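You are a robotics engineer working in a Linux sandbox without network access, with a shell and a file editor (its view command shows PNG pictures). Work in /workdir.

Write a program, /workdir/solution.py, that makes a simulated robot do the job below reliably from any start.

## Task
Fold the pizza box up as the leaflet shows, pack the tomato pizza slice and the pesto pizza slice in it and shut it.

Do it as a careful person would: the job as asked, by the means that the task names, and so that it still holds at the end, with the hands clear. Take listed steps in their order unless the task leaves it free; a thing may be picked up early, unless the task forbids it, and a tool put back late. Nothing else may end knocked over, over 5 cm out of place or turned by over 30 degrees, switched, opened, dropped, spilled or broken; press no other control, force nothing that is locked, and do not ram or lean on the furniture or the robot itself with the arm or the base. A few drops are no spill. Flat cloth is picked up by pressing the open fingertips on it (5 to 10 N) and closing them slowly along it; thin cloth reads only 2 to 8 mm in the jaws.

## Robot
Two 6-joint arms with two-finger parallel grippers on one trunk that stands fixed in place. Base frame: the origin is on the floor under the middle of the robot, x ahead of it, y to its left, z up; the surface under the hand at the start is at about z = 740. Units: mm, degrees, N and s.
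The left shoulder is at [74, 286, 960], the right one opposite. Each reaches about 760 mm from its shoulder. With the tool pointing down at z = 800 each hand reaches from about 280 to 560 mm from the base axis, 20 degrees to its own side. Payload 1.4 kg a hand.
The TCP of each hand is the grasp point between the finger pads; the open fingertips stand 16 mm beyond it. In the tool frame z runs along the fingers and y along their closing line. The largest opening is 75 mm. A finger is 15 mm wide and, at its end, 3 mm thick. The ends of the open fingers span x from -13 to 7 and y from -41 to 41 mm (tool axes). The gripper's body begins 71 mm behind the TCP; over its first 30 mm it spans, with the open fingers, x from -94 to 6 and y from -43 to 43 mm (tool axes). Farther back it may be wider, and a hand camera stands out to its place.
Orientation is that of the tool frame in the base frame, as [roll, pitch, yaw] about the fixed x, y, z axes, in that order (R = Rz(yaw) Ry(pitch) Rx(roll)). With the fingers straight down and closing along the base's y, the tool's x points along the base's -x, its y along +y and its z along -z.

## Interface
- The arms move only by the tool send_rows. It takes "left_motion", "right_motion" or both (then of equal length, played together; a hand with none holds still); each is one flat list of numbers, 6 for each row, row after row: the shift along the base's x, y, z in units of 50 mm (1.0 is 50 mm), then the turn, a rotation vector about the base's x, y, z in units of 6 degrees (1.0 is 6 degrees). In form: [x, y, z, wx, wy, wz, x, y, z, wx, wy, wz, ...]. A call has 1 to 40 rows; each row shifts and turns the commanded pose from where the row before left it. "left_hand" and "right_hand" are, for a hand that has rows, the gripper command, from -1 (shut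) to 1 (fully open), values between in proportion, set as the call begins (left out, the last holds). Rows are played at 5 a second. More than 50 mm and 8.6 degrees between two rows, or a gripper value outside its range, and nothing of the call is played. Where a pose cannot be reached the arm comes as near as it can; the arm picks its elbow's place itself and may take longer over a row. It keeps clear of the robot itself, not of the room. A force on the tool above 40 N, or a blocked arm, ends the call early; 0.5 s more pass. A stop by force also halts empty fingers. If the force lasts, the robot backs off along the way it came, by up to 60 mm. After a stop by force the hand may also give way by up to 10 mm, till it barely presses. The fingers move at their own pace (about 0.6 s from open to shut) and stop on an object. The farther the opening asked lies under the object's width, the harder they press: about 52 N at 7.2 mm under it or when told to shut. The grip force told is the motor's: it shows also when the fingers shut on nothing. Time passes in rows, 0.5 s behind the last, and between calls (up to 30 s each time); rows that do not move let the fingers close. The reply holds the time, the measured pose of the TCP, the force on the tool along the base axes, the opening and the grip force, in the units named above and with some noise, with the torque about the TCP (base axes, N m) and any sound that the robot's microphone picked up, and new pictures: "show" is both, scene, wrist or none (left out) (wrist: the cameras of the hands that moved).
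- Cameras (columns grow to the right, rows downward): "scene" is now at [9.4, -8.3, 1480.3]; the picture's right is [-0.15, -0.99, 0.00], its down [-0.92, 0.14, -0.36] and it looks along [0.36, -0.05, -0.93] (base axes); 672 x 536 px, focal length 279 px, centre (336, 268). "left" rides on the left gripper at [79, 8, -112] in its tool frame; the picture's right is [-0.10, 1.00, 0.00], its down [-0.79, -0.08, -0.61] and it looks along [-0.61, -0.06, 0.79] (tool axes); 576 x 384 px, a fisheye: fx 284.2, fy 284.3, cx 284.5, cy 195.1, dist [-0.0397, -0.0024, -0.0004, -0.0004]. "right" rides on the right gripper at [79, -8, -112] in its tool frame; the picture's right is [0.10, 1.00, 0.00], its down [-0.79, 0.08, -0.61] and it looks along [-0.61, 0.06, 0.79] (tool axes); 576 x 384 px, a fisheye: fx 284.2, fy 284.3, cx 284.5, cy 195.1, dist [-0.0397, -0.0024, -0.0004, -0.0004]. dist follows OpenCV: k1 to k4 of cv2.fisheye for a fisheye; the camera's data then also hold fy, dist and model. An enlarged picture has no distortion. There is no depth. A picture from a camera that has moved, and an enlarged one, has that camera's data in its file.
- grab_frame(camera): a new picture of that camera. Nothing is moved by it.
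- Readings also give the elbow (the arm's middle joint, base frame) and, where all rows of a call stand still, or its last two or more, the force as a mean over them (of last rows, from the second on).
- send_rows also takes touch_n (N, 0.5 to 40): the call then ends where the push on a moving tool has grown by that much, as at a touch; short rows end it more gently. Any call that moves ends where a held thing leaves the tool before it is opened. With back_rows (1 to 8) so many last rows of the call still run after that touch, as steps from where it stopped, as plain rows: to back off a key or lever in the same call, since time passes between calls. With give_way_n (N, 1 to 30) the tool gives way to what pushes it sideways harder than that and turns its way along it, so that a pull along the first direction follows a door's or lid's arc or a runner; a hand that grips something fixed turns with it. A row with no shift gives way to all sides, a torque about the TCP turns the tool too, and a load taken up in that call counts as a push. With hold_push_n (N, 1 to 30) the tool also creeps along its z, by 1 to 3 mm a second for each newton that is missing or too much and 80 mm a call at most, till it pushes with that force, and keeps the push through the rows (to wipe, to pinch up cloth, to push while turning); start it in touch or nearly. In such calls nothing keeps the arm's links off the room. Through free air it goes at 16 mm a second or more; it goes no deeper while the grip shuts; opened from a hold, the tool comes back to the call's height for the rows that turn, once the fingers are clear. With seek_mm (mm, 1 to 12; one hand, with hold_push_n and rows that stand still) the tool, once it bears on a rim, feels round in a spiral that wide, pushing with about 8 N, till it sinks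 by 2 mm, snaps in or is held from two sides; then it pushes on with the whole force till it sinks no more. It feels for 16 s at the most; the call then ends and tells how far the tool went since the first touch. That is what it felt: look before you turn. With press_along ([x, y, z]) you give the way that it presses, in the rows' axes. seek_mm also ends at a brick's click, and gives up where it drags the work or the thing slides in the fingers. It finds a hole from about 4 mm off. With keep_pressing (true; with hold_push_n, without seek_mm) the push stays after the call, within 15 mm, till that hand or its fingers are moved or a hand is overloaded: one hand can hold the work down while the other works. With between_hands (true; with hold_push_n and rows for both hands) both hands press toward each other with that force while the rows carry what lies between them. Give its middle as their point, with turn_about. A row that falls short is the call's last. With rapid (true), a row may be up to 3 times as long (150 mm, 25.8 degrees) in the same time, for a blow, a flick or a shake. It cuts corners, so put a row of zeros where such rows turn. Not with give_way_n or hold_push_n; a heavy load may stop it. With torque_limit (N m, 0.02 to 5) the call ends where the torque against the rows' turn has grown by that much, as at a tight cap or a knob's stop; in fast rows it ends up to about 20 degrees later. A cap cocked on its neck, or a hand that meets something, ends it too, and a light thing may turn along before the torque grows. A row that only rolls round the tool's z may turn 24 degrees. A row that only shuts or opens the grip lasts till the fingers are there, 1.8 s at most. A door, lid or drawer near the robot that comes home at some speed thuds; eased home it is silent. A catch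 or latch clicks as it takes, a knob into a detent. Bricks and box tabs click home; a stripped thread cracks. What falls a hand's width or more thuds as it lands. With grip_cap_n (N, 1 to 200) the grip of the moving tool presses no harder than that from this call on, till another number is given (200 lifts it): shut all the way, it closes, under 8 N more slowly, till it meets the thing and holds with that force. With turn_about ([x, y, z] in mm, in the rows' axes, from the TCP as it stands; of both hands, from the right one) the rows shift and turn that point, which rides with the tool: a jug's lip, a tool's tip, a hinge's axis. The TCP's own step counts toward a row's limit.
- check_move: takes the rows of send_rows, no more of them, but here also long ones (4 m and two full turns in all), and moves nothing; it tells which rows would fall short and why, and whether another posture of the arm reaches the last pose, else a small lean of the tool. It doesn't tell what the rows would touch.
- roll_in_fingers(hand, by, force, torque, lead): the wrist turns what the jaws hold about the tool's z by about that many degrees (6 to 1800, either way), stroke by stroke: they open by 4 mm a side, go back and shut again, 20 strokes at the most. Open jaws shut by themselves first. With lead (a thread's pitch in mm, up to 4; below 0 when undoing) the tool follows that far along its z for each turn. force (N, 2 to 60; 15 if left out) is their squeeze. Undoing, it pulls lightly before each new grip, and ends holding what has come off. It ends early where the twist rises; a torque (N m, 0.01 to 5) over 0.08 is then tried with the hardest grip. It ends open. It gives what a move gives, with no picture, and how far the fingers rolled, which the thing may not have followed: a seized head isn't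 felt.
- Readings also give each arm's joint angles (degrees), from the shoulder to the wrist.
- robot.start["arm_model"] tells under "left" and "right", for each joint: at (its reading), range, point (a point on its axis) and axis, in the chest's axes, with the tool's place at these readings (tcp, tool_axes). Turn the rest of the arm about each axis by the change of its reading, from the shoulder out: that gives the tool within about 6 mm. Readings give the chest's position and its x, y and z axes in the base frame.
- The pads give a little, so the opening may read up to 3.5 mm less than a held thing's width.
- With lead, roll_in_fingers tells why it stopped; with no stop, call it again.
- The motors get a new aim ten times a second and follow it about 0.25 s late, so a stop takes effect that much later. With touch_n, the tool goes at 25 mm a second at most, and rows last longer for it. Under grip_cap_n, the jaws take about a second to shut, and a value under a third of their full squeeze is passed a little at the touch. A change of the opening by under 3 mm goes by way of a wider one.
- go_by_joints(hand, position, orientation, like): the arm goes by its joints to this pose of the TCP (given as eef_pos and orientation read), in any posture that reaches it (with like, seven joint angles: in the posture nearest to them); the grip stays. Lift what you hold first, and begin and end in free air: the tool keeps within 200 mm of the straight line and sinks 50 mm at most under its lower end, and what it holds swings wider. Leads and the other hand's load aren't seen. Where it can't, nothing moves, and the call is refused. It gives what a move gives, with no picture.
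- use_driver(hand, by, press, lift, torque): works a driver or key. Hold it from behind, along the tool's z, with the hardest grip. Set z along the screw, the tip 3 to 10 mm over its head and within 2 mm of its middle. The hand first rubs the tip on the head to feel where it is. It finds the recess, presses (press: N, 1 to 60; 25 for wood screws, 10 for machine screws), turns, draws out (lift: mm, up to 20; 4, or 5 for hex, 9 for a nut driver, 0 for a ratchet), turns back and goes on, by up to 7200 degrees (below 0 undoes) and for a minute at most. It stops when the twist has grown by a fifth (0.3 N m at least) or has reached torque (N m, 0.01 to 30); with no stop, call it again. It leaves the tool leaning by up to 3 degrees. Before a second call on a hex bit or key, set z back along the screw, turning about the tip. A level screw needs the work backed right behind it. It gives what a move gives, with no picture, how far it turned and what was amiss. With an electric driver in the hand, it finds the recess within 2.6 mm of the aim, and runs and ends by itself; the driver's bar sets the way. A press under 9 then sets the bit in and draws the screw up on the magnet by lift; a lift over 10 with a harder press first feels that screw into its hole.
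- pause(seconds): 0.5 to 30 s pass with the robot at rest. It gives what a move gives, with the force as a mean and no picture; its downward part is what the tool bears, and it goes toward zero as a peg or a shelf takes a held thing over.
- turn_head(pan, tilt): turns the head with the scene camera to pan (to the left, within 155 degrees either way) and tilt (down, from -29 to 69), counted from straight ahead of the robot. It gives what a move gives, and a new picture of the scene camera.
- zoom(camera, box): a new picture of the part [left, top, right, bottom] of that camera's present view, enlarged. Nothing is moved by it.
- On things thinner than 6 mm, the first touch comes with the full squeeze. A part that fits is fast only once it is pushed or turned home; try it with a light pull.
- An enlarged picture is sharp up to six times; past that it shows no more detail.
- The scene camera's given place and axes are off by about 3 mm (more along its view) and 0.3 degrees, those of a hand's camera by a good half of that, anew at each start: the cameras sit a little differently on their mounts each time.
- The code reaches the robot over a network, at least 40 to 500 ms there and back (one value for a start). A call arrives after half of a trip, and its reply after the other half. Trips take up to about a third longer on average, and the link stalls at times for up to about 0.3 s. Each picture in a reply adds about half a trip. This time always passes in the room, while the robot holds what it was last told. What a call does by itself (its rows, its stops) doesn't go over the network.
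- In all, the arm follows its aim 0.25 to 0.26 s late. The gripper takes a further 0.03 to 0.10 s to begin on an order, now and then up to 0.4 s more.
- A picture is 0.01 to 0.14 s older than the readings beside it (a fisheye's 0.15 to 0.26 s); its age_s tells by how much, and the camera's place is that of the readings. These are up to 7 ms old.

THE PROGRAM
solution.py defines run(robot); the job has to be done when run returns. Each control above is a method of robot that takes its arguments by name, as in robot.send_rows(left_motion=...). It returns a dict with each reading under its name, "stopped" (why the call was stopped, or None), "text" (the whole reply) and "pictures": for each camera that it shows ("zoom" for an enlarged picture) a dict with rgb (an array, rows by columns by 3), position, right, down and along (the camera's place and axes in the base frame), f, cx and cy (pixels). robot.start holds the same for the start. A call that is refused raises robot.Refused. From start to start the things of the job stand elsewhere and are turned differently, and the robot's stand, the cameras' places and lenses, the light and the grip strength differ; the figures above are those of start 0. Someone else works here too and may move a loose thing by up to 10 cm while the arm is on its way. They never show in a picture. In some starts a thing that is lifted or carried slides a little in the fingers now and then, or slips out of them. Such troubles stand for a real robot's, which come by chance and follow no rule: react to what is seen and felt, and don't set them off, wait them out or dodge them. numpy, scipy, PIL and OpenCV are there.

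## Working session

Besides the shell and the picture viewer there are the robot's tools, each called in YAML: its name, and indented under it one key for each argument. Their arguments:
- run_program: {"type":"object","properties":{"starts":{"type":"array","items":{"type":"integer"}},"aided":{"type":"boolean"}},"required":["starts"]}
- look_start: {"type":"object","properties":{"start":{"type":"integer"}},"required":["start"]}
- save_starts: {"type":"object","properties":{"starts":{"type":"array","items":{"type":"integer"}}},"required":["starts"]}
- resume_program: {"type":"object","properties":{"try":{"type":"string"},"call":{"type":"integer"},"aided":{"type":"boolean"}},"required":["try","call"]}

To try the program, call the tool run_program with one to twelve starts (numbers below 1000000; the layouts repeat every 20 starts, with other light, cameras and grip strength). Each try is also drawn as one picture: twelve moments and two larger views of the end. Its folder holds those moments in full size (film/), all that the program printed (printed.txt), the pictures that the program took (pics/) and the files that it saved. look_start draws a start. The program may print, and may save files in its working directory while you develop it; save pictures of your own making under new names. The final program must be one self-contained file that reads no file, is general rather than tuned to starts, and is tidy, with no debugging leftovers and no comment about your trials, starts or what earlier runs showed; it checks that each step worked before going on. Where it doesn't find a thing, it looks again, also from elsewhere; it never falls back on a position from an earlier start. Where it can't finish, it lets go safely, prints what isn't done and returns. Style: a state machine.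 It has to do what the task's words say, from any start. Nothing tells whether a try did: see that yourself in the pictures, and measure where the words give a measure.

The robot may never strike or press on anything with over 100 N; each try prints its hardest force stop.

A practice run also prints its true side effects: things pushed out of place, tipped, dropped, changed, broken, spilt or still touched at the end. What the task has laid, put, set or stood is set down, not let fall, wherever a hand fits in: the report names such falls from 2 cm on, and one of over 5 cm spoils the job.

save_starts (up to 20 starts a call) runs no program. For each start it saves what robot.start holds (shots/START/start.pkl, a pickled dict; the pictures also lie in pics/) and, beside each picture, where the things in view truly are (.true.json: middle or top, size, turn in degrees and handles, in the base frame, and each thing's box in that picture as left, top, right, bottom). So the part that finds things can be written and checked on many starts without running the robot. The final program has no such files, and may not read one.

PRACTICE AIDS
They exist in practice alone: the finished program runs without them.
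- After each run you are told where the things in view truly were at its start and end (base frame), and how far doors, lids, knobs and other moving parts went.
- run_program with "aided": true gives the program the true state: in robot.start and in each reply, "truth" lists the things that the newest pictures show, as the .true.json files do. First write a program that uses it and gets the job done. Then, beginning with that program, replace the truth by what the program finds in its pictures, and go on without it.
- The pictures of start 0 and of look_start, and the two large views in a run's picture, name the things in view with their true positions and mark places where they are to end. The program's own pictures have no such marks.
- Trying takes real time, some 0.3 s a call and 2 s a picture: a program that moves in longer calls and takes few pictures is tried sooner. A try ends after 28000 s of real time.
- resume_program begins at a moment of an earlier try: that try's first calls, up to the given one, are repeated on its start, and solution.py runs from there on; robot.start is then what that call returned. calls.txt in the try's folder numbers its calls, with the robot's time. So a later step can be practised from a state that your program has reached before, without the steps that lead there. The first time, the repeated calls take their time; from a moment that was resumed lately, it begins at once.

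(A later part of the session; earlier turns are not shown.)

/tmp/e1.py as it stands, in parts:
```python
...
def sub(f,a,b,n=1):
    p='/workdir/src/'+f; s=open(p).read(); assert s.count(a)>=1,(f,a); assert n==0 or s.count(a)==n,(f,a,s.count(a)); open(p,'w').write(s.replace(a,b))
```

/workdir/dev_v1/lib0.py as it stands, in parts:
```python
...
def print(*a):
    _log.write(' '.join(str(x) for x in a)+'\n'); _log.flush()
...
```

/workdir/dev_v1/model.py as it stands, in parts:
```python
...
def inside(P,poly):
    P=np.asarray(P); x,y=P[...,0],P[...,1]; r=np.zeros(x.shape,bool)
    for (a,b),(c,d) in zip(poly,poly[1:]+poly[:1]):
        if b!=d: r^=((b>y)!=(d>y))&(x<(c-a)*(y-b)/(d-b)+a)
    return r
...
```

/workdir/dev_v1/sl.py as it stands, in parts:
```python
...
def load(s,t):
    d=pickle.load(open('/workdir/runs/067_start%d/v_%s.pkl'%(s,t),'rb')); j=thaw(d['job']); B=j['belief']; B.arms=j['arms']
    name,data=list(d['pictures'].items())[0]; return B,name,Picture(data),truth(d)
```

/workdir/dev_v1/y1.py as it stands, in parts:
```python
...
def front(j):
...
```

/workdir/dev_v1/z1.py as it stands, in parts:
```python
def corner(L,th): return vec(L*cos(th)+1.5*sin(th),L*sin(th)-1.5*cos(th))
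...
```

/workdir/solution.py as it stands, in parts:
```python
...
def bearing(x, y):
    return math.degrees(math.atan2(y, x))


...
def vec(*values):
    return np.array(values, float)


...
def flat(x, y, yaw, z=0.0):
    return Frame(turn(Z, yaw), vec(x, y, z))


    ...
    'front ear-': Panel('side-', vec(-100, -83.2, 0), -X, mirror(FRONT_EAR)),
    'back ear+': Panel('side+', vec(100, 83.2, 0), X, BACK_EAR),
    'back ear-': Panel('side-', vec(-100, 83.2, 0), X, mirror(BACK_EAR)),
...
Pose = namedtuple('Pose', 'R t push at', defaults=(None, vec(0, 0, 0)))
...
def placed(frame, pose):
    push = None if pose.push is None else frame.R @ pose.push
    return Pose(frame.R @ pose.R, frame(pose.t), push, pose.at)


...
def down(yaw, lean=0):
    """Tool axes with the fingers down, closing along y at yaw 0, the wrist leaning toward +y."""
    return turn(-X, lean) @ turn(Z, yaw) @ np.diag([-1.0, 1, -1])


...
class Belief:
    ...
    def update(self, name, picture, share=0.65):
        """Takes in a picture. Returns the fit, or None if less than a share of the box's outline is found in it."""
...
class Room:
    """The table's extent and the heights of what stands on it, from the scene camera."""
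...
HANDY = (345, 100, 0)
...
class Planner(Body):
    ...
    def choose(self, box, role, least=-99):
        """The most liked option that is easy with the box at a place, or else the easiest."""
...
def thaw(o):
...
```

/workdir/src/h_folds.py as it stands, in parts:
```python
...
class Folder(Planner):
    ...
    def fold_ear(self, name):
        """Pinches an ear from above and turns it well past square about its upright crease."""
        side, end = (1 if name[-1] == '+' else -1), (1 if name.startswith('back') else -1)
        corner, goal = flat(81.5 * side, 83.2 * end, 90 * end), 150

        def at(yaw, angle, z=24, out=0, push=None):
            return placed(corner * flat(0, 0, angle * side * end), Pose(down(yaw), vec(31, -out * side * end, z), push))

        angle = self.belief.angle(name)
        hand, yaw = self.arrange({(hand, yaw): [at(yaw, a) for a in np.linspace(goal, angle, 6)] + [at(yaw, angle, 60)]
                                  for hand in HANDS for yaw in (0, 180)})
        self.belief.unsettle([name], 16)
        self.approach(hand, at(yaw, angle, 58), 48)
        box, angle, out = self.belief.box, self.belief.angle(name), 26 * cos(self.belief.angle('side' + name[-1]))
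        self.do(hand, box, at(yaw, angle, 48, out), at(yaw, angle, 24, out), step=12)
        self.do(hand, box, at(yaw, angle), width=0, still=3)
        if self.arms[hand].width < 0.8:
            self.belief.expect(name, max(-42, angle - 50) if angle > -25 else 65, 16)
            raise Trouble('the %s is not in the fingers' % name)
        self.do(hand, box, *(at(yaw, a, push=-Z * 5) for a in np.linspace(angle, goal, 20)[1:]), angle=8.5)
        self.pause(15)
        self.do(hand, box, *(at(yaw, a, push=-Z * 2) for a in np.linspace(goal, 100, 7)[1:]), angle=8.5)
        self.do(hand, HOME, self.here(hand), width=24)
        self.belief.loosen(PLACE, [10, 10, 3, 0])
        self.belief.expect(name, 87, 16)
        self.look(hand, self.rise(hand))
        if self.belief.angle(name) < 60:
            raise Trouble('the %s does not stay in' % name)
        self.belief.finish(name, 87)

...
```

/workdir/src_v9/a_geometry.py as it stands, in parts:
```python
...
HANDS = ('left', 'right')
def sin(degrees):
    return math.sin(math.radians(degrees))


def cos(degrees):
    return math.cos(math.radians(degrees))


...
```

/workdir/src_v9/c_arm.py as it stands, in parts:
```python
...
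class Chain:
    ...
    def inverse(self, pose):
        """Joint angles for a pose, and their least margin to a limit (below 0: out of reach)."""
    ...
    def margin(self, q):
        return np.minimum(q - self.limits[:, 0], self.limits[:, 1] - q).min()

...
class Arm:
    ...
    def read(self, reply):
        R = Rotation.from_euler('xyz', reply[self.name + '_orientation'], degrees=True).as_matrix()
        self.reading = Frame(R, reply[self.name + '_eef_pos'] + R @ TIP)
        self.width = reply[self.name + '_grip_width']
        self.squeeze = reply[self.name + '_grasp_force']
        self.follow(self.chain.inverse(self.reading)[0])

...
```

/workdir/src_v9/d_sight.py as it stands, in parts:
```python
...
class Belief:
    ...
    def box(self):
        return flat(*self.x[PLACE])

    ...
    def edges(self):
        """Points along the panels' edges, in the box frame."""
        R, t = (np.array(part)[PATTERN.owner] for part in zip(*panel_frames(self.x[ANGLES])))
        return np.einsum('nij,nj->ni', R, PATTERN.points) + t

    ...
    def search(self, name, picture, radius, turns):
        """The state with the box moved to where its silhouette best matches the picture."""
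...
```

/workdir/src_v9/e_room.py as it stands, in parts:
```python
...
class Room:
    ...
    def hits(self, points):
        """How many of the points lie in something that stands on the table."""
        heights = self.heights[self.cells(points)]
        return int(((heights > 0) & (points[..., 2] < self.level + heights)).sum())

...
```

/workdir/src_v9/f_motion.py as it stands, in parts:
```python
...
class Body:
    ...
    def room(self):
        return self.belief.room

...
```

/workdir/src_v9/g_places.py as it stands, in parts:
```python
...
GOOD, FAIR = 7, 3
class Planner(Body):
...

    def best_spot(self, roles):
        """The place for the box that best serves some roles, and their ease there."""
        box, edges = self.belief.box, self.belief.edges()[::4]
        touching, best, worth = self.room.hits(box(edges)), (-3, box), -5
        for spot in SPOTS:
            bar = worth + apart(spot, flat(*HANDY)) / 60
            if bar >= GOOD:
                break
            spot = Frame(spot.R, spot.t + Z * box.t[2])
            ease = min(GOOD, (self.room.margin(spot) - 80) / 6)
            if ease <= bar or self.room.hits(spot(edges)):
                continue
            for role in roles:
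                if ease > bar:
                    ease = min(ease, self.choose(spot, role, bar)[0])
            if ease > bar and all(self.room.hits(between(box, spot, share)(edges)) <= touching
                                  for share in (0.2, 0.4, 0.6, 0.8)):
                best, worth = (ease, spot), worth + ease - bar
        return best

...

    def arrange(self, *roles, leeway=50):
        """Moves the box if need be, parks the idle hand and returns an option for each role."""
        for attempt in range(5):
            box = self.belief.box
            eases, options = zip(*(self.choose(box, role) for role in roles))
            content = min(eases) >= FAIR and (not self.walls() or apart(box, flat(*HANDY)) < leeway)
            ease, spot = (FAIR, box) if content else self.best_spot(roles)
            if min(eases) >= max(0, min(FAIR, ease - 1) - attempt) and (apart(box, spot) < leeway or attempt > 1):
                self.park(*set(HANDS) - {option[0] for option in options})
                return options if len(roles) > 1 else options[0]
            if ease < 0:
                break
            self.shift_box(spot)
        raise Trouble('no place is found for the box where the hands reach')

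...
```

```bash
cd /workdir; sh V 080_start49 135 215 be,fe | cut -c1-170 | head -120
```

```text
135 stroke l[-56 2 25] w47.6 g0 F[1 0 1] W0 T(430,142,0,3,0) be+=-12 fe+=-12
136 rise l[-55 3 104] w74.5 g0 F[1 0 2] W0 T(430,142,0,3,0) be+=-12 fe+=-12
 LOOK left 111/125 d(-21,14,2) side- 57/36
137 travel l[-24 11 72] w74.5 g0 F[0 0 0] W2 T(430,142,0,3,0) be+=-12 fe+=-12
138 travel l[-1 22 53] w74.5 g0 F[0 0 -1] W0 T(430,142,0,3,0) be+=-12 fe+=-12
 LOOK left 68/73 d(-19,16,0) fe- 6/0 side- 56/36
139 press_down l[-2 22 12] w74.5 g0 F[0 -1 -1] W0 T(430,142,0,3,0) be+=-12 fe+=-12
140 press_down l[-7 25 -4] w74.5 g0 F[0 0 -14] W13 T(430,142,0,3,0) be+=-12 fe+=-12
141 drag l[-81 11 -2] w74.9 g1 F[-7 -2 -16] W14 T(367,127,0,1,0) be+=-12 fe+=-12
142 drag l[-78 10 -1] w74.8 g1 F[-6 -2 -16] W19 T(367,127,0,1,0) be+=-12 fe+=-12
143 drag l[-77 10 2] w74.6 g0 F[-5 -4 -20] W20 T(367,127,0,1,0) be+=-12 fe+=-12
144 drag l[-76 9 3] w74.2 g0 F[-5 -4 -21] W21 T(367,126,0,1,0) be+=-12 fe+=-12
145 drag l[-72 12 3] w74.2 g0 F[0 -1 -17] W17 T(367,126,0,1,0) be+=-12 fe+=-12
146 rise l[-6 25 103] w74.6 g0 F[0 1 2] W0 T(367,126,0,1,0) be+=-12 fe+=-12
 LOOK left 151/151 d(-12,8,-1) side- 52/36
 ARRANGE 'left', -1, 0) at [355.4 134. 0.1] 20.3s
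147 travel l[-83 3 67] w74.6 g0 F[0 0 -1] W0 T(367,126,0,1,0) be+=-12 fe+=-12
148 travel l[-82 0 51] w74.6 g0 F[0 0 -1] W0 T(367,126,0,1,0) be+=-12 fe+=-12
 LOOK left 130/130 d(-9,7,-0)
149 stroke l[-85 1 11] w74.6 g0 F[0 0 -1] W3 T(367,126,0,1,0) be+=-12 fe+=-12
 LOOK left 106/106 d(-8,7,-1)
150 draw_up l[-81 1 1] w75.0 g0 F[-3 0 -13] W12 T(367,126,0,1,0) be+=-12 fe+=-12
151 draw_up l[-79 0 0] w69.8 g6 F[-1 0 -14] W13 T(366,126,0,0,0) be+=-12 fe+=-12
152 draw_up l[-79 0 0] w69.8 g6 F[0 0 -16] W17 T(366,126,0,0,0) be+=-12 fe+=-12
153 draw_up l[-77 1 0] w63.9 g11 F[3 0 -22] W21 T(367,126,0,1,0) be+=-12 fe+=-12
154 draw_up l[-68 0 5] w47.1 g2 F[3 -1 -19] W18 T(367,126,0,1,0) be+=-12 fe+=-12
155 draw_up l[-56 0 3] w27.0 g4 F[4 -1 -19] W20 T(368,126,0,1,0) be+=-12 fe+=-12
156 draw_up l[-53 3 2] w19.2 g6 F[6 -1 -19] W21 T(372,127,0,1,0) be+=-12 be-=-4 fe+=-12 fe-=-4
157 draw_up l[-52 2 3] w19.2 g6 F[5 0 -15] W14 T(372,127,0,1,0) be+=-12 be-=-4 fe+=-12 fe-=-4
158 draw_up l[-52 1 3] w19.0 g6 F[5 0 -16] W16 T(373,127,0,1,0) be+=-12 be-=-4 fe+=-12 fe-=-4
159 draw_up l[-63 2 10] w43.5 g0 F[1 0 -3] W4 T(375,127,0,1,0) be+=-12 fe+=-12
160 stroke l[-63 2 24] w43.7 g0 F[1 0 1] W0 T(375,127,0,1,0) be+=-12 fe+=-12
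161 rise l[-63 3 104] w74.7 g0 F[1 0 2] W1 T(375,127,0,1,0) be+=-12 fe+=-12
 LOOK left 133/136 d(-9,6,0)
162 travel l[-43 69 190] w74.7 g0 F[0 0 0] W0 T(375,127,0,1,0) be+=-12 fe+=-12
 LOOK left 286/305 d(-7,6,-0)
 ARRANGE 'left', -1, 0) at [368.2 133.1 0.9] 0.0s
163 travel l[-74 -1 58] w74.7 g0 F[0 0 -1] W1 T(375,127,0,1,0) be+=-12 fe+=-12
 LOOK left 123/126 d(-3,3,1)
164 stroke l[-74 0 20] w74.7 g0 F[0 0 -1] W1 T(375,127,0,1,0) be+=-12 fe+=-12
 LOOK left 105/108 d(-3,3,1)
165 draw_up l[-68 1 8] w74.7 g0 F[-3 0 -13] W13 T(375,127,0,1,0) be+=-12 fe+=-12
166 draw_up l[-62 0 5] w58.4 g0 F[-2 -1 -14] W14 T(374,127,0,1,0) be+=-12 fe+=-12
167 draw_up l[-60 2 5] w58.1 g0 F[1 -1 -17] W17 T(374,127,0,1,0) be+=-12 fe+=-12
168 draw_up l[-55 3 8] w57.3 g0 F[3 -1 -20] W21 T(374,127,0,1,0) be+=-12 fe+=-12
169 draw_up l[-49 0 7] w39.8 g0 F[3 -1 -20] W19 T(374,127,0,1,0) be+=-12 fe+=-12
170 draw_up l[-46 4 4] w33.1 g7 F[4 -1 -21] W19 T(374,127,0,1,0) be+=-12 be-=-10 fe+=-12 fe-=-10
171 draw_up l[-47 2 5] w27.3 g6 F[5 -1 -21] W19 T(374,127,0,1,0) be+=-12 be-=-23 fe+=-12 fe-=-23
172 draw_up l[-46 4 2] w27.3 g6 F[5 0 -21] W22 T(374,127,0,1,0) be+=-12 be-=-26 fe+=-12 fe-=-26
173 draw_up l[-46 3 4] w27.2 g5 F[4 0 -17] W17 T(374,127,0,1,0) be+=-12 be-=-28 fe+=-12 fe-=-28
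174 draw_up l[-46 3 4] w27.1 g4 F[4 0 -16] W16 T(375,127,0,1,0) be+=-12 be-=-30 fe+=-12 fe-=-30
175 draw_up l[-59 3 10] w52.0 g0 F[1 0 -4] W4 T(375,127,0,1,0) be+=-12 be-=-13 fe+=-12 fe-=-13
176 stroke l[-58 3 23] w52.0 g0 F[1 0 1] W2 T(377,127,1,2,0) be+=-12 be-=-13 fe+=-12 fe-=-13
177 rise l[-57 3 104] w75.0 g0 F[0 0 2] W1 T(377,127,0,2,0) be+=-12 be-=-13 fe+=-12 fe-=-13
 LOOK left 138/142 d(-5,4,0)
178 travel l[-48 72 190] w75.0 g0 F[0 0 -1] W0 T(377,127,0,2,0) be+=-12 be-=-13 fe+=-12 fe-=-13
 LOOK left 255/259 d(3,4,-0)
 ARRANGE ('left', 0) at [380. 130.7 1.9] 0.0s
179 travel l[-89 114 56] w48.0 g0 F[0 0 2] W1 T(377,127,0,2,0) be+=-12 be-=-13 fe-=-13
 LOOK left 156/167 d(-0,6,0)
180 fold_ear l[-90 114 23] w48.0 g0 F[0 0 0] W1 T(377,127,0,2,0) be+=-12 be-=-13 fe-=-13
181 fold_ear l[-88 114 22] w1.8 g57 F[0 1 3] W0 T(382,129,1,2,0) be+=-12 be-=-15 fe-=-13
182 fold_ear l[-67 55 18] w1.8 g58 F[0 1 -3] W4 T(365,121,0,-5,0) be+=-12 be-=142 fe-=-13
183 fold_ear l[-67 55 18] w1.8 g57 F[0 1 -3] W2 T(365,121,0,-5,0) be+=-12 be-=142 fe-=-13
184 fold_ear l[-51 75 22] w1.8 g57 F[0 0 -1] W0 T(365,120,2,-5,1) be+=-12 be-=93 fe-=-13
185 fold_ear l[-50 74 20] w23.8 g0 F[0 0 0] W0 T(365,120,1,-5,0) be+=-12 be-=85 fe+=-12 fe-=-13
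186 rise l[-48 72 104] w23.8 g0 F[0 0 1] W1 T(365,120,1,-5,0) be+=-12 be-=85 fe+=-12 fe-=-13
 LOOK left 281/284 d(-1,4,1)
 ARRANGE ('left', 180) at [364.3 123.7 -4.3] 0.0s
187 travel l[89 114 57] w47.8 g0 F[0 0 -1] W1 T(365,120,1,-5,0) be+=-12 be-=85 fe+=-12
 LOOK left 156/157 d(-2,3,0)
188 fold_ear l[87 112 21] w47.8 g0 F[0 0 -1] W1 T(365,120,1,-5,0) be+=-12 be-=85 fe+=-12
189 fold_ear l[88 111 21] w2.2 g57 F[0 0 0] W1 T(363,121,1,-5,0) be+=-13 be-=84 fe+=-12
190 fold_ear l[55 57 18] w2.1 g57 F[1 0 -5] W4 T(381,91,0,14,0) be+=128 be-=84 fe+=-12
191 fold_ear l[55 56 19] w1.9 g57 F[1 0 -5] W4 T(381,91,0,14,0) be+=129 be-=84 fe+=-12
192 fold_ear l[49 80 21] w1.9 g57 F[0 0 -1] W1 T(389,95,1,15,0) be+=80 be-=84 fe+=-12
193 fold_ear l[47 81 21] w23.7 g0 F[0 0 -1] W0 T(389,95,1,15,0) be+=77 be-=84 fe+=-12
194 rise l[50 82 105] w23.7 g0 F[0 0 -1] W0 T(389,95,1,15,0) be+=77 be-=84 fe+=-12
 LOOK left 220/225 d(-1,4,0) be+ 88/77
195 travel l[-83 -26 75] w35.8 g0 F[0 0 0] W1 T(389,95,1,15,0) be+=77 be-=84 fe+=-12 fe-=-13
 LOOK left 134/137 d(-3,5,0) be+ 87/77
196 carry l[-84 -25 24] w35.8 g0 F[0 0 -2] W2 T(389,95,1,15,0) be+=77 be-=84 fe+=-12 fe-=-13
197 carry l[-84 -25 23] w2.0 g56 F[0 0 -1] W0 T(384,95,1,16,0) be+=76 be-=84 fe+=-12 fe-=-13
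198 carry l[-101 43 25] w2.0 g57 F[0 0 -1] W2 T(362,136,2,0,1) be+=76 be-=84 fe+=-12 fe-=-13
199 carry l[-100 42 25] w26.1 g0 F[0 0 -1] W0 T(362,136,0,0,0) be+=76 be-=84 fe+=-12 fe-=-13
200 rise l[-81 -28 103] w26.1 g0 F[0 0 2] W0 T(362,136,0,0,0) be+=76 be-=84 fe+=-12 fe-=-13
 LOOK left 145/150 d(-3,1,-1) be+ 87/76
 ARRANGE ('left', 0) at [358.9 137. -0.5] 14.2s
201 travel l[-89 -114 57] w47.9 g0 F[0 0 -2] W1 T(362,136,0,0,0) be+=76 be-=84 fe+=-12 fe-=-13
 LOOK left 109/110 d(-2,2,0) be+ 87/76
202 fold_ear l[-89 -112 23] w47.9 g0 F[0 0 -2] W0 T(362,136,0,0,0) be+=76 be-=84 fe+=-12 fe-=-13
203 fold_ear l[-89 -113 22] w2.0 g57 F[0 0 0] W1 T(361,135,1,0,0) be+=76 be-=84 fe+=-12 fe-=-12
204 fold_ear l[-68 -54 20] w2.0 g57 F[0 0 -2] W3 T(359,137,0,0,0) be+=76 be-=84 fe+=-12 fe-=150
205 fold_ear l[-69 -54 20] w1.8 g57 F[0 0 -2] W1 T(359,137,0,0,0) be+=76 be-=84 fe+=-12 fe-=150
206 fold_ear l[-50 -75 21] w1.8 g57 F[0 0 1] W2 T(363,138,1,1,0) be+=76 be-=84 fe+=-12 fe-=100
207 fold_ear l[-51 -75 20] w24.0 g0 F[0 0 0] W1 T(363,138,1,1,0) be+=76 be-=84 fe+=-12 fe-=90
208 rise l[-49 -75 106] w24.0 g0 F[1 0 1] W0 T(363,138,1,1,0) be+=76 be-=84 fe+=-12 fe-=90
 LOOK left 223/251 d(-1,5,-0) be+ 87/76
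209 travel l[82 -24 74] w35.9 g0 F[0 0 -1] W0 T(363,138,1,1,0) be+=76 be-=84 fe+=-12 fe-=90
 LOOK left 143/151 d(-1,4,0) be+ 87/76
210 carry l[81 -23 25] w35.9 g0 F[0 0 -2] W1 T(363,138,1,1,0) be+=76 be-=84 fe+=-12 fe-=90
211 carry l[81 -23 24] w2.0 g57 F[0 0 -1] W2 T(362,136,1,2,0) be+=76 be-=84 fe+=-12 fe-=90
212 carry l[41 -41 25] w2.1 g57 F[0 0 0] W3 T(327,133,1,-10,0) be+=76 be-=84 fe+=-12 fe-=90
213 carry l[41 -41 25] w25.8 g0 F[0 0 0] W0 T(327,133,1,-10,0) be+=76 be-=84 fe+=-12 fe-=90
214 rise l[80 -26 105] w25.8 g0 F[0 0 1] W1 T(327,133,1,-10,0) be+=76 be-=84 fe+=-12 fe-=90
 LOOK left 153/158 d(-1,4,-0) be+ 87/76
215 travel T(327,133,1,-10,0) be+=76 be-=84
 ARRANGE ('right', 180) at [325.7 136.7 -10.4] 17.3s
```

```bash
cd /workdir; cat > t/slide.py <<'E'
import glob,re,pickle,numpy as np,sys
for d in sorted(glob.glob('../runs/07[89]_*')+glob.glob('../runs/080_*')):
    L=[l for l in open(d+'/verb.txt') if re.match(r'\d+ ',l)]
    out=[];cur=None
    for l in L:
        m=re.search(r'T\((-?\d+),(-?\d+),(-?\d+),(-?\d+)',l)
        if not m: continue
        x,y,_,a=map(int,m.groups()); 
        P=[np.array([x,y])+np.array([[np.cos(t),-np.sin(t)],[np.sin(t),np.cos(t)]])@p for t in [np.radians(a)] for p in ([-80,-165],[80,-165])]
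        if 'fold_ear' in l:
            if cur is None: cur=[P,0]
            cur[1]=max(cur[1],max(cur[0][i][1]-P[i][1] for i in (0,1)))
        elif cur: out.append(int(cur[1])); cur=None
    B=[]
    for f in sorted(glob.glob(d+'/look_*.pkl'),key=lambda s:int(re.search(r'look_(\d+)',s)[1])):
        T=pickle.load(open(f,'rb'))[2] or []
        B+=[(*t['centre'][:2],t['yaw']) for t in T if t['name']=='serving board']
    print(d[8:],out,B and np.round(B[0]).astype(int),B and np.round(np.subtract(B[-1],B[0])).astype(int))
E
cd t; python3 slide.py
```

```text
078_start22 [3, 5, 2, 2] [ 280 -142  114] [0 0 0]
078_start24 [0, 0, 2, 0] [ 358 -133 -157] [0 0 0]
078_start26 [1, 1, 0, 3] [ 502 -267 -116] [1 0 0]
078_start27 [6, 3, 0, 6] [ 297 -283   14] [ 1 -1  0]
078_start28 [4, 1, 0, 6] [ 481 -165 -107] [0 0 0]
078_start30 [13, 5, 0, 6] [ 310 -261   90] [1 0 0]
078_start32 [2, 7, 0, 5] [ 550 -191 -131] [0 0 0]
078_start33 [6, 4, 0, 3] [ 466 -178  125] [0 0 0]
078_start34 [3, 49, 0, 4] [575 -74  58] [0 0 0]
078_start35 [4, 13, 1, 2] [542 -63  72] [1 0 0]
078_start38 [4, 2, 3, 8] [ 451 -223   89] [0 0 0]
078_start41 [2, 24, 0, 0, 0] [ 476 -153  138] [ 0 -1 -1]
079_start27 [1, 7, 0, 0, 5, 0] [ 297 -283   14] [0 0 0]
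079_start33 [0, 12, 1, 6] [ 466 -178  125] [0 0 0]
079_start40 [4, 0, 4, 5, 4, 0] [ 357 -255  174] [0 0 0]
079_start41 [2, 76, 0, 0] [ 476 -153  138] [ 26 -15  -6]
079_start43 [2, 10, 2, 3] [ 506 -250   73] [0 0 0]
079_start45 [0, 18, 1, 0] [ 377 -133  -60] [1 0 0]
079_start49 [2, 50, 61, 0, 1] [ 320 -173 -144] [ 16 -29  -9]
079_start51 [6, 49, 0, 5] [ 444 -215  101] [0 0 0]
079_start53 [0, 82, 1, 2] [ 466 -178  125] [1 0 0]
079_start56 [1, 18, 0, 5] [ 549 -115   38] [0 0 0]
079_start57 [1, 8, 1, 8] [ 423 -200   98] [0 0 0]
079_start59 [22, 0, 0, 0, 0, 0, 30] [ 526 -202 -132] [0 0 0]
080_start40 [1, 2, 2, 3] [ 357 -255  174] [0 0 0]
080_start42 [2, 1, 3, 0] [ 280 -142  114] [ 0  1 -1]
080_start44 [1, 18, 0, 0] [ 358 -133 -157] [ 1 -4 -2]
080_start46 [0, 1, 1, 3] [ 502 -267 -116] [0 0 0]
080_start47 [3, 4, 0, 8] [ 297 -283   14] [0 0 0]
080_start48 [2, 28, 1, 2] [ 481 -165 -107] [0 0 0]
080_start49 [16, 51, 1, 3] [ 320 -173 -144] [ 28 -30 -15]
080_start50 [6, 41, 1, 4] [ 310 -261   90] [0 0 0]
080_start52 [7, 1, 0, 6] [ 550 -191 -131] [0 0 0]
080_start54 [1, 18, 0, 4] [575 -74  58] [0 0 0]
080_start58 [5, 2, 1, 4] [ 451 -223   89] [0 0 0]
080_start59 [2, 23, 0, 7] [ 526 -202 -132] [0 0 0]
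```

```bash
cd /workdir; cp -r src src_v10; python3 - <<'E'
exec(open('/tmp/e1.py').read())
sub('g_places.py','''    def best_spot(self, roles):
''','''    def berth(self, box, edges):
        """The ease of a place for a step in which the box may slide toward its front."""
        return (next((way for way in range(15, 50, 5) if self.room.hits(box(edges - way * Y))), 50) - 15) / 5

    def best_spot(self, roles, slides=False):
''')
sub('g_places.py',"ease = min(GOOD, (self.room.margin(spot) - 80) / 6)","ease = min(self.berth(spot, edges) if slides else GOOD, (self.room.margin(spot) - 80) / 6)")
sub('g_places.py',"def arrange(self, *roles, leeway=50):","def arrange(self, *roles, leeway=50, slides=False):")
sub('g_places.py',"""            content = min(eases)""","""            eases += (self.berth(box, self.belief.edges()[::4]),) * slides
            content = min(eases)""")
sub('g_places.py',"else self.best_spot(roles)","else self.best_spot(roles, slides)")
sub('h_folds.py',"""                                  for hand in HANDS for yaw in (0, 180)})
""","""                                  for hand in HANDS for yaw in (0, 180)}, slides=end > 0)
""")
E
python3 mk.py dev; ls runs/080_start49/cp_*; sed -n 60,90p dev/trace.py; cat t/smoke.py | head -60
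```

```text
runs/080_start49/cp_back_wall_475.pkl
runs/080_start49/cp_ears_178.pkl
runs/080_start49/cp_front_wall_224.pkl
runs/080_start49/cp_lid_edges_334.pkl
runs/080_start49/cp_packing_489.pkl
runs/080_start49/cp_shut_529.pkl
runs/080_start49/cp_side_walls_6.pkl
def run(robot):
    global JOB
    LAST['r']=robot.start
    if CHECKPOINT and robot.start['time_s']>5:
        import zlib
        cps=pickle.loads(zlib.decompress(base64.b64decode(CHECKPOINT))); q=np.array(robot.start['left_joint angles'])[JOINTS]
        def far(c): return sum(np.abs(thaw(c[1][2]).arms[h].q-np.array(robot.start[h+'_joint angles'])[JOINTS]).sum() for h in HANDS)
        state,(n,t,st,room)=min(cps,key=far); JOB=thaw(st); JOB.robot=Spy(robot,n); JOB.__dict__.setdefault('boxed',set()); JOB.__dict__.setdefault('swept',False); JOB.__dict__.setdefault('handled',set()); JOB.__dict__.setdefault('carry_height',50); JOB.belief.arms=JOB.arms; JOB.belief.room=Room.__new__(Room); JOB.room.__dict__.update(room)
        JOB.survey=lambda:(JOB.__dict__.pop('survey'),state)[1]
    else: JOB=Job(Spy(robot))
    JOB.run()
# runs solution.py against a purely kinematic stand-in, to catch Python errors
import sys,os,pickle,time
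import numpy as np
from scipy.spatial.transform import Rotation as Ro
os.makedirs('/tmp/smoke',exist_ok=True); os.chdir('/tmp/smoke')
G={}; exec(compile(open('/workdir/solution.py').read(),'solution.py','exec'),G)
class Refused(Exception): pass
class R:
    Refused=Refused
    def __init__(s,k): s.start=pickle.load(open('/workdir/shots/%d/start.pkl'%k,'rb')); s.s=dict(s.start); s.n=0; s.rng=np.random.default_rng(k); s.s.pop('truth',None)
    def rep(s,stop=None): s.n+=1; return dict(s.s,stopped=stop,text='heard: click',pictures=dict(s.start['pictures'],zoom=s.start['pictures']['scene']),time_s=s.n)
    def send_rows(s,**k):
        for h in('left','right'):
            if h+'_hand' in k: s.s[h+'_grip_width']=max(50 if any(f.function=='pick' for f in __import__('inspect').stack(0)) else 2,(k[h+'_hand']+1)*37.5)
            for r in np.reshape(k.get(h+'_motion',[]),(-1,6)):
                assert np.linalg.norm(r[:3])<=1.001 and np.linalg.norm(r[3:])*6<8.6,r
                s.s[h+'_eef_pos']=np.array(s.s[h+'_eef_pos'])+r[:3]*50
                s.s[h+'_orientation']=(Ro.from_rotvec(r[3:]*6,degrees=True)*Ro.from_euler('xyz',s.s[h+'_orientation'],degrees=True)).as_euler('xyz',degrees=True)
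        return s.rep('in row 1: force' if s.rng.random()<FAIL else None)
    def __getattr__(s,n): return lambda **k:s.rep()
FAIL=float(os.environ.get('FAIL',0)); B=G['Belief']; fit=B.fit; settle=B.settle
def f(s,name,pic,start=None,reaches=None):
    if s.room is None: return fit(s,name,pic,start,reaches or G['FAR'])
    P=s.P.copy(); P[:18,:18]=np.eye(18); P[:18,18:]=0; P[18:,:18]=0; x=s.x.copy(); x[4+G['CREASES'].index('top')]+=1.5*(x[4+G['CREASES'].index('top')]<20)*('front ear+' in s.finished)
    return G['Fit'](x,P,np.arange(99),np.random.random(99)>(0.25 if np.random.random()<FAIL*5 else 0),np.ones(99,bool))
B.fit=f; B.settle=lambda s,n,p,f:f; B.mismatch=lambda *a:0; B.search=(lambda o:lambda s,n,p,*a:o(s,n,p,*a) if s.room is None else s.x.copy())(B.search)
G['Arm'].pushing=lambda s:np.array([.1,0,-3.])
def fs(kind,pic,cam,guess,radius,**k): return G['flat'](450,-150-100*(kind=='pesto'),30,752) if radius>300 else guess
G['find_slice']=fs
for k in sys.argv[1:]:
    t=time.time(); r=R(int(k)); G['run'](r); print('start',k,'calls',r.n,'%.0fs'%(time.time()-t))
    if os.path.exists('log.txt') and '_log' in G: os.system("grep -a '==' log.txt | awk '{printf \"%s:%s \",$1,$3}'; echo")
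```

```bash
cd /workdir; cat > t/berth.py <<'E'
import sys,os,pickle,glob,time
import numpy as np
os.makedirs('/tmp/smoke%s'%sys.argv[1],exist_ok=True); os.chdir('/tmp/smoke%s'%sys.argv[1])
G=globals(); part=int(sys.argv[1]); exec(compile(open('/workdir/solution.py').read(),'solution.py','exec'),G)
seen=set(); D=[]
for d in sorted(glob.glob('/workdir/runs/07[89]_*')+glob.glob('/workdir/runs/080_*'))[::-1]:
    k=int(d.split('start')[1])%20
    if k not in seen and glob.glob(d+'/cp_ears*'): seen.add(k); D.append((k,d))
for k,d in sorted(D)[part::2]:
    n,t,st,room=pickle.load(open(sorted(glob.glob(d+'/cp_ears*'))[0],'rb'))
    J=thaw(st); J.belief.arms=J.arms; J.belief.room=Room.__new__(Room); J.room.__dict__.update(room); J.__dict__.setdefault('boxed',set())
    e=J.belief.edges()[::4]; out='%d box %s berth %.0f'%(k,J.belief.x[:3].round(),J.berth(J.belief.box,e))
    if J.berth(flat(*HANDY,740),e)<7 or J.berth(J.belief.box,e)<7:
      for name in ('back ear+',):
        side,end=(1 if name[-1]=='+' else -1),1; corner=flat(81.5*side,83.2*end,90*end)
        def at(yaw,angle,z=24,out=0,push=None): return placed(corner*flat(0,0,angle*side*end),Pose(down(yaw),vec(31,-out*side*end,z),push))
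        role={(hand,yaw):[at(yaw,a) for a in np.linspace(150,-12,6)]+[at(yaw,-12,60)] for hand in HANDS for yaw in (0,180)}
        for sl in (False,True):
            t=time.time(); ease,sp=J.best_spot([role],sl); out+=' | %s %.1f %s %d b%.0f %s %.0fs'%(sl,ease,sp.t[:2],bearing(*sp.R[:2,0]),J.berth(sp,e),J.choose(sp,role)[1],time.time()-t)
    print(out,flush=True)
E
cd t; (timeout 280 python3 berth.py 0 > /tmp/b0 2>&1 &  timeout 280 python3 berth.py 1 > /tmp/b1 2>&1; wait); sort -n /tmp/b0 /tmp/b1
```

```text
  ease = min(self.berth(spot, edges) if slides else GOOD, (self.room.margin(spot) - 80) / 6)
0 box [362.  99.  -0.] berth 7
solution.py:1171: RuntimeWarning: overflow encountered in scalar subtract
1 box [347. 138.  -5.] berth 7 | False 7.0 [330. 100.] 0 b3 ('left', 180) 0s | True 7.0 [330. 100.] -10 b7 ('left', 180) 0s
2 box [311. 164.  -3.] berth 1 | False 7.0 [345. 160.] 0 b1 ('left', 180) 0s | True 7.0 [390. 160.] 20 b7 ('left', 180) 0s
3 box [377.  98.   2.] berth 7
4 box [310. 164.  -2.] berth 0 | False 7.0 [345. 160.] 0 b0 ('left', 180) 0s | True 7.0 [330. 200.] 10 b7 ('left', 180) 0s
5 box [304. 160.  10.] berth 2 | False 7.0 [330. 140.] -20 b0 ('left', 180) 0s | True 7.0 [330. 140.] -29 b7 ('left', 180) 0s
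6 box [331. 117.  -0.] berth 7
7 box [340. 103.  -4.] berth 7
8 box [357. 123.   1.] berth 0 | False 7.0 [345. 120.] 0 b0 ('left', 180) 0s | True 7.0 [330. 120.] -10 b7 ('left', 180) 0s
9 box [380. 131.   2.] berth 0 | False 7.0 [345. 140.] 0 b0 ('left', 180) 0s | True 7.0 [375. 120.] 29 b7 ('left', 180) 0s
10 box [383. 100.   1.] berth 7
11 box [363. 101.  -1.] berth 7
12 box [330. 109.  -0.] berth 7
13 box [320. 106.  -1.] berth 7 | False 7.0 [345. 100.] 0 b4 ('left', 180) 0s | True 7.0 [345. 100.] -10 b7 ('left', 180) 0s
14 box [314. 100.  -7.] berth 7
15 box [361. 103.  -9.] berth 4 | False 7.0 [345. 100.] 0 b0 ('left', 180) 0s | True 7.0 [345. 100.] -10 b7 ('left', 180) 0s
16 box [326. 107.  -3.] berth 7 | False 7.0 [345. 100.] 0 b4 ('left', 180) 0s | True 7.0 [345. 100.] -10 b7 ('left', 180) 0s
17 box [316. 104.  -2.] berth 7
18 box [341. 107.  -4.] berth 7
19 box [368. 102.  -1.] berth 7
```

```bash
cd /workdir/t; cat > slide2.py <<'E'
import glob,re,pickle,numpy as np,sys
for d in sorted(glob.glob('../runs/07[789]_*')+glob.glob('../runs/080_*')):
    out=[];cur=None;opt=''
    for l in open(d+'/verb.txt'):
        if 'ARRANGE' in l: opt=l.split(' at ')[0][11:]
        m=re.search(r'T\((-?\d+),(-?\d+),(-?\d+),(-?\d+)',l)
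        if not m or not re.match(r'\d+ ',l): continue
        x,y,_,a=map(int,m.groups())
        if 'fold_ear' in l:
            if cur is None: cur=[(x,y,a),None,re.search(r'[lr]\[[^\]]*\]',l)[0],opt]
            t=np.radians(cur[0][2]); dd=np.array([[np.cos(t),np.sin(t)],[-np.sin(t),np.cos(t)]])@(x-cur[0][0],y-cur[0][1])
            v=(round(dd[0]),round(dd[1]),a-cur[0][2])
            if cur[1] is None or abs(v[2])*3+np.hypot(*v[:2])>abs(cur[1][2])*3+np.hypot(*cur[1][:2]): cur[1]=v
        elif cur:
            if abs(cur[1][2])>7 or np.hypot(*cur[1][:2])>22: print(d[8:],*cur)
            cur=None
E
python3 slide2.py
```

```text
077_start24 (310, 157, 20) (14, -4, 10) l[ 87 118  25] ('left', 180)
077_start25 (334, 156, -22) (13, -14, 13) l[ 89 113  23] ('left', 180)
077_start37 (333, 100, -14) (10, -10, 9) l[ 88 113  22] ('left', 180)
078_start24 (346, 177, -19) (22, 14, -13) l[  84 -116   24] ('left', 180)
078_start33 (334, 95, 0) (42, 17, -20) r[  80 -116   24] ('right', 180)
078_start34 (328, 103, -13) (22, -18, 17) l[ 87 113  21] ('left', 180)
078_start38 (384, 145, -20) (-24, -13, -11) l[-102  109   24] ('left', 0)
078_start41 (392, 103, -30) (21, 16, -13) l[  75 -115   21] ('left', 180)
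079_start41 (382, 101, -23) (19, -33, 19) l[ 88 112  24] ('left', 180)
079_start49 (398, 141, 5) (-50, -17, -21) l[-82 114  19] ('left', 0)
079_start49 (350, 120, -16) (31, -19, 21) l[ 91 110  18] ('left', 180)
079_start51 (362, 112, -13) (24, -18, 16) l[ 92 112  21] ('left', 180)
079_start53 (335, 99, -23) (36, -25, 23) l[ 89 112  21] ('left', 180)
079_start57 (364, 113, 4) (20, 2, -8) r[  94 -113   23] ('right', 180)
079_start59 (387, 105, 3) (-148, -11, -80) l[-81 115  25] ('left', 0)
079_start59 (345, 102, -1) (-87, -34, -51) l[-79 114  20] ('left', 0)
080_start48 (348, 122, -2) (10, -15, 11) l[ 85 113  25] ('left', 180)
080_start49 (365, 120, -5) (26, -23, 20) l[ 87 112  21] ('left', 180)
080_start50 (332, 97, -16) (14, -16, 12) l[ 87 113  22] ('left', 180)
```

```bash
cd /workdir; python3 - <<'E'
exec(open('/tmp/e1.py').read())
sub('g_places.py','''    def berth(self, box, edges):
        """The ease of a place for a step in which the box may slide toward its front."""
        return (next((way for way in range(15, 50, 5) if self.room.hits(box(edges - way * Y))), 50) - 15) / 5

    def best_spot(self, roles, slides=False):
''','''    def berth(self, box, edges, swing):
        """The ease of a place for a step that may swing the box through some frames: how many of them are free."""
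        return next((i for i, frame in enumerate(swing) if self.room.hits((box * frame)(edges))), GOOD)

    def best_spot(self, roles, swing=()):
''')
sub('g_places.py',"ease = min(self.berth(spot, edges) if slides else GOOD, ","ease = min(self.berth(spot, edges, swing), ")
sub('g_places.py',"def arrange(self, *roles, leeway=50, slides=False):","def arrange(self, *roles, leeway=50, swing=()):")
sub('g_places.py',"eases += (self.berth(box, self.belief.edges()[::4]),) * slides","eases += (self.berth(box, self.belief.edges()[::4], swing),)")
sub('g_places.py',"else self.best_spot(roles, slides)","else self.best_spot(roles, swing)")
sub('h_folds.py',"slides=end > 0)","swing=swing if end > 0 else ())")
sub('h_folds.py',"""        corner, goal = flat(81.5 * side, 83.2 * end, 90 * end), 150
""","""        corner, goal = flat(81.5 * side, 83.2 * end, 90 * end), 150
        swing = [corner * flat(0, 0, angle * side * end) * corner.inverse() for angle in np.linspace(4, 30, GOOD)]
""")
E
grep -n "CELL, SHAPE\|self.inside =" src/e_room.py; python3 mk.py dev
python3 - <<'E'
s=open('/workdir/t/berth.py').read()
a=s.index("    e=J.belief.edges()")
s=s[:a]+'''    J.room.inside=J.room.inside.astype(float); e=J.belief.edges()[::4]
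    for name in ('back ear-','back ear+'):
        side,end=(1 if name[-1]=='+' else -1),1; corner=flat(81.5*side,83.2*end,90*end)
        swing=[corner*flat(0,0,a*side*end)*corner.inverse() for a in np.linspace(4,30,7)]
        def at(yaw,angle,z=24,out=0,push=None): return placed(corner*flat(0,0,angle*side*end),Pose(down(yaw),vec(31,-out*side*end,z),push))
        role={(hand,yaw):[at(yaw,a) for a in np.linspace(150,-12,6)]+[at(yaw,-12,60)] for hand in HANDS for yaw in (0,180)}
        out='%d %s box %s b%.0f'%(k,name[-1],J.belief.x[:3].round(),J.berth(J.belief.box,e,swing))
        for sl in ((),swing):
            t=time.time(); ease,sp=J.best_spot([role],sl); out+=' | %.1f %s %d b%.0f %s %.0fs'%(ease,sp.t[:2],round(bearing(*sp.R[:2,0])),J.berth(sp,e,swing),J.choose(sp,role)[1],time.time()-t)
        print(out,flush=True)
'''
open('/workdir/t/berth.py','w').write(s)
E
cd t; (timeout 280 python3 berth.py 0 > /tmp/b0 2>&1 &  timeout 280 python3 berth.py 1 > /tmp/b1 2>&1; wait); sort -n /tmp/b0 /tmp/b1
```

```text
14:    CORNER, CELL, SHAPE = vec(100, -600), 5, (160, 280)
34:        self.inside = cv2.distanceTransform(table, cv2.DIST_L2, 3) * self.CELL
                           ~~~~~~~~~~~^^^^^^^^^^^
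                           ~~~~~~~~~~~^^^^^^^^^^^
    t=time.time(); ease,sp=J.best_spot([role],sl); out+=' | %.1f %s %d b%.0f %s %.0fs'%(ease,sp.t[:2],round(bearing(*sp.R[:2,0])),J.berth(sp,e,swing),J.choose(sp,role)[1],time.time()-t)
    t=time.time(); ease,sp=J.best_spot([role],sl); out+=' | %.1f %s %d b%.0f %s %.0fs'%(ease,sp.t[:2],round(bearing(*sp.R[:2,0])),J.berth(sp,e,swing),J.choose(sp,role)[1],time.time()-t)
  File "/workdir/t/berth.py", line 20, in <module>
  File "/workdir/t/berth.py", line 20, in <module>
  File "solution.py", line 1164, in best_spot
  File "solution.py", line 1164, in best_spot
  File "solution.py", line 154, in panel_frames
  File "solution.py", line 154, in panel_frames
  File "solution.py", line 570, in edges
  File "solution.py", line 570, in edges
Traceback (most recent call last):
Traceback (most recent call last):
TypeError: 'list' object is not callable
TypeError: 'list' object is not callable
```

```bash
cd /workdir; grep -n "swing" src/*.py | grep -v "g_places\|h_folds"; sed -i 's/swing=swing if/slew=slew if/; s/        swing = \[corner/        slew = [corner/' src/h_folds.py; sed -i 's/edges, swing)/edges, slew)/; s/enumerate(swing)/enumerate(slew)/; s/swing=()/slew=()/; s/\[::4\], swing)/[::4], slew)/; s/(roles, swing)/(roles, slew)/' src/g_places.py; grep -n "swing\|slew" src/g_places.py src/h_folds.py; sed -i 's/swing/slew/g' t/berth.py; python3 mk.py dev
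cd t; (timeout 280 python3 berth.py 0 > /tmp/b0 2>&1 &  timeout 280 python3 berth.py 1 > /tmp/b1 2>&1; wait); sort -n /tmp/b0 /tmp/b1
```

```text
src/a_geometry.py:84:def swing(point, axis, degrees):
src/b_blank.py:53:        frames[name] = frames[panel.parent] * swing(panel.hinge, panel.axis, angle)
src/c_arm.py:83:            frame = frame * swing(point, axis, angle)
src/d_sight.py:317:        moved = box * flat(*(np.array(best[2]) - (len(score) - 1) / 2) * cell, 0) * swing(70 * Y, Z, best[1])
src/i_lid.py:41:        """One hand holds the floor down; the other swings the lid up by its wing."""
src/i_lid.py:74:        """The left hand swings the lid down against the right one, which stands before the box."""
src/g_places.py:45:    def berth(self, box, edges, slew):
src/g_places.py:46:        """The ease of a place for a step that may swing the box through some frames: how many of them are free."""
src/g_places.py:47:        return next((i for i, frame in enumerate(slew) if self.room.hits((box * frame)(edges))), GOOD)
src/g_places.py:49:    def best_spot(self, roles, slew=()):
src/g_places.py:58:            ease = min(self.berth(spot, edges, slew), (self.room.margin(spot) - 80) / 6)
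src/g_places.py:75:    def arrange(self, *roles, leeway=50, slew=()):
src/g_places.py:80:            eases += (self.berth(box, self.belief.edges()[::4], slew),)
src/g_places.py:82:            ease, spot = (FAIR, box) if content else self.best_spot(roles, slew)
src/h_folds.py:211:        slew = [corner * flat(0, 0, angle * side * end) * corner.inverse() for angle in np.linspace(4, 30, GOOD)]
src/h_folds.py:218:                                  for hand in HANDS for yaw in (0, 180)}, slew=slew if end > 0 else ())
0 + box [362.  99.  -0.] b4 | 7.0 [345. 100.] 0 b5 ('left', 180) 0s | 7.0 [345. 100.] -10 b7 ('left', 180) 0s
0 - box [362.  99.  -0.] b4 | 7.0 [345. 100.] -10 b2 ('left', 0) 0s | 6.0 [300. 100.] -20 b6 ('left', 0) 1s
1 + box [347. 138.  -5.] b2 | 7.0 [390. 120.] -10 b0 ('left', 180) 0s | 7.0 [390. 180.] 10 b7 ('left', 180) 0s
1 - box [347. 138.  -5.] b7 | 7.0 [390. 120.] -10 b7 ('left', 0) 0s | 7.0 [390. 120.] -10 b7 ('left', 0) 0s
2 + box [311. 164.  -3.] b2 | 7.0 [345. 160.] 0 b1 ('left', 180) 0s | 7.0 [360. 160.] 10 b7 ('left', 180) 0s
2 - box [311. 164.  -3.] b2 | 7.0 [345. 160.] -10 b1 ('left', 0) 0s | 7.0 [330. 160.] -20 b7 ('left', 0) 0s
3 + box [377.  98.   2.] b5 | 7.0 [345. 100.] 0 b7 ('left', 180) 0s | 7.0 [345. 100.] 0 b7 ('left', 180) 0s
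3 - box [377.  98.   2.] b5 | 7.0 [345. 100.] -10 b6 ('left', 0) 0s | 7.0 [330. 100.] -10 b7 ('left', 0) 0s
4 + box [310. 164.  -2.] b1 | 7.0 [345. 160.] 0 b0 ('left', 180) 0s | 7.0 [345. 180.] 20 b7 ('left', 180) 0s
4 - box [310. 164.  -2.] b2 | 7.0 [375. 160.] 0 b0 ('left', 0) 0s | 7.0 [315. 160.] -20 b7 ('left', 0) 0s
5 + box [304. 160.  10.] b4 | 7.0 [330. 140.] -20 b0 ('left', 180) 0s | 7.0 [345. 180.] 20 b7 ('left', 180) 0s
5 - box [304. 160.  10.] b7 | 7.0 [330. 140.] -20 b7 ('left', 0) 0s | 7.0 [330. 140.] -20 b7 ('left', 0) 0s
6 + box [331. 117.  -0.] b7 | 7.0 [345. 100.] 0 b7 ('left', 180) 0s | 7.0 [345. 100.] 0 b7 ('left', 180) 0s
6 - box [331. 117.  -0.] b7 | 7.0 [345. 100.] -10 b7 ('left', 0) 0s | 7.0 [345. 100.] -10 b7 ('left', 0) 0s
7 + box [340. 103.  -4.] b2 | 7.0 [345. 100.] 10 b0 ('left', 180) 0s | 7.0 [300. 140.] -20 b7 ('left', 180) 0s
7 - box [340. 103.  -4.] b0 | 7.0 [360. 120.] 0 b0 ('left', 0) 0s | 7.0 [360. 240.] 0 b7 ('left', 0) 1s
8 + box [357. 123.   1.] b2 | 7.0 [345. 120.] 0 b2 ('left', 180) 0s | 7.0 [315. 140.] 10 b7 ('left', 180) 0s
8 - box [357. 123.   1.] b1 | 7.0 [360. 120.] 0 b0 ('left', 0) 0s | 6.0 [330. 120.] -10 b6 ('left', 0) 0s
9 + box [380. 131.   2.] b0 | 7.0 [345. 140.] 0 b0 ('left', 180) 0s | 7.0 [345. 160.] 0 b7 ('left', 180) 0s
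9 - box [380. 131.   2.] b0 | 7.0 [360. 140.] 0 b1 ('left', 0) 0s | 7.0 [360. 180.] 0 b7 ('left', 0) 0s
10 + box [383. 100.   1.] b1 | 7.0 [345. 100.] 0 b4 ('left', 180) 0s | 7.0 [330. 100.] -20 b7 ('left', 180) 0s
10 - box [383. 100.   1.] b2 | 7.0 [345. 100.] -10 b3 ('left', 0) 0s | 6.8 [330. 140.] -10 b7 ('left', 0) 0s
11 + box [363. 101.  -1.] b7 | 7.0 [345. 100.] 0 b7 ('left', 180) 0s | 7.0 [345. 100.] 0 b7 ('left', 180) 0s
11 - box [363. 101.  -1.] b7 | 7.0 [345. 100.] -10 b7 ('left', 0) 0s | 7.0 [345. 100.] -10 b7 ('left', 0) 0s
12 + box [330. 109.  -0.] b7 | 7.0 [345. 100.] 0 b7 ('left', 180) 0s | 7.0 [345. 100.] 0 b7 ('left', 180) 0s
12 - box [330. 109.  -0.] b7 | 7.0 [345. 100.] -10 b7 ('left', 0) 0s | 7.0 [345. 100.] -10 b7 ('left', 0) 0s
13 + box [320. 106.  -1.] b6 | 7.0 [345. 100.] 0 b2 ('left', 180) 0s | 7.0 [330. 120.] 0 b7 ('left', 180) 0s
13 - box [320. 106.  -1.] b7 | 7.0 [345. 100.] -10 b7 ('left', 0) 0s | 7.0 [345. 100.] -10 b7 ('left', 0) 0s
14 + box [314. 100.  -7.] b4 | 7.0 [345. 100.] 0 b1 ('left', 180) 0s | 7.0 [330. 180.] 20 b7 ('left', 180) 0s
14 - box [314. 100.  -7.] b7 | 7.0 [345. 100.] -10 b7 ('left', 0) 0s | 7.0 [345. 100.] -10 b7 ('left', 0) 0s
15 + box [361. 103.  -9.] b0 | 7.0 [345. 100.] 0 b0 ('left', 180) 0s | 7.0 [345. 240.] 0 b7 ('left', 180) 0s
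15 - box [361. 103.  -9.] b7 | 7.0 [345. 100.] -10 b7 ('left', 0) 0s | 7.0 [345. 100.] -10 b7 ('left', 0) 0s
16 + box [326. 107.  -3.] b2 | 7.0 [345. 100.] 0 b0 ('left', 180) 0s | 7.0 [345. 160.] 0 b7 ('left', 180) 0s
16 - box [326. 107.  -3.] b7 | 7.0 [345. 100.] -10 b7 ('left', 0) 0s | 7.0 [345. 100.] -10 b7 ('left', 0) 0s
17 + box [316. 104.  -2.] b7 | 7.0 [345. 100.] 0 b7 ('left', 180) 0s | 7.0 [345. 100.] 0 b7 ('left', 180) 0s
17 - box [316. 104.  -2.] b7 | 7.0 [345. 100.] -10 b7 ('left', 0) 0s | 7.0 [345. 100.] -10 b7 ('left', 0) 0s
18 + box [341. 107.  -4.] b7 | 7.0 [390. 100.] 0 b7 ('left', 180) 0s | 7.0 [390. 100.] 0 b7 ('left', 180) 0s
18 - box [341. 107.  -4.] b7 | 7.0 [390. 100.] -10 b7 ('left', 0) 0s | 7.0 [390. 100.] -10 b7 ('left', 0) 0s
19 + box [368. 102.  -1.] b6 | 7.0 [345. 100.] 0 b7 ('left', 180) 0s | 7.0 [345. 100.] 0 b7 ('left', 180) 0s
19 - box [368. 102.  -1.] b7 | 7.0 [345. 100.] -10 b7 ('left', 0) 0s | 7.0 [345. 100.] -10 b7 ('left', 0) 0s
```

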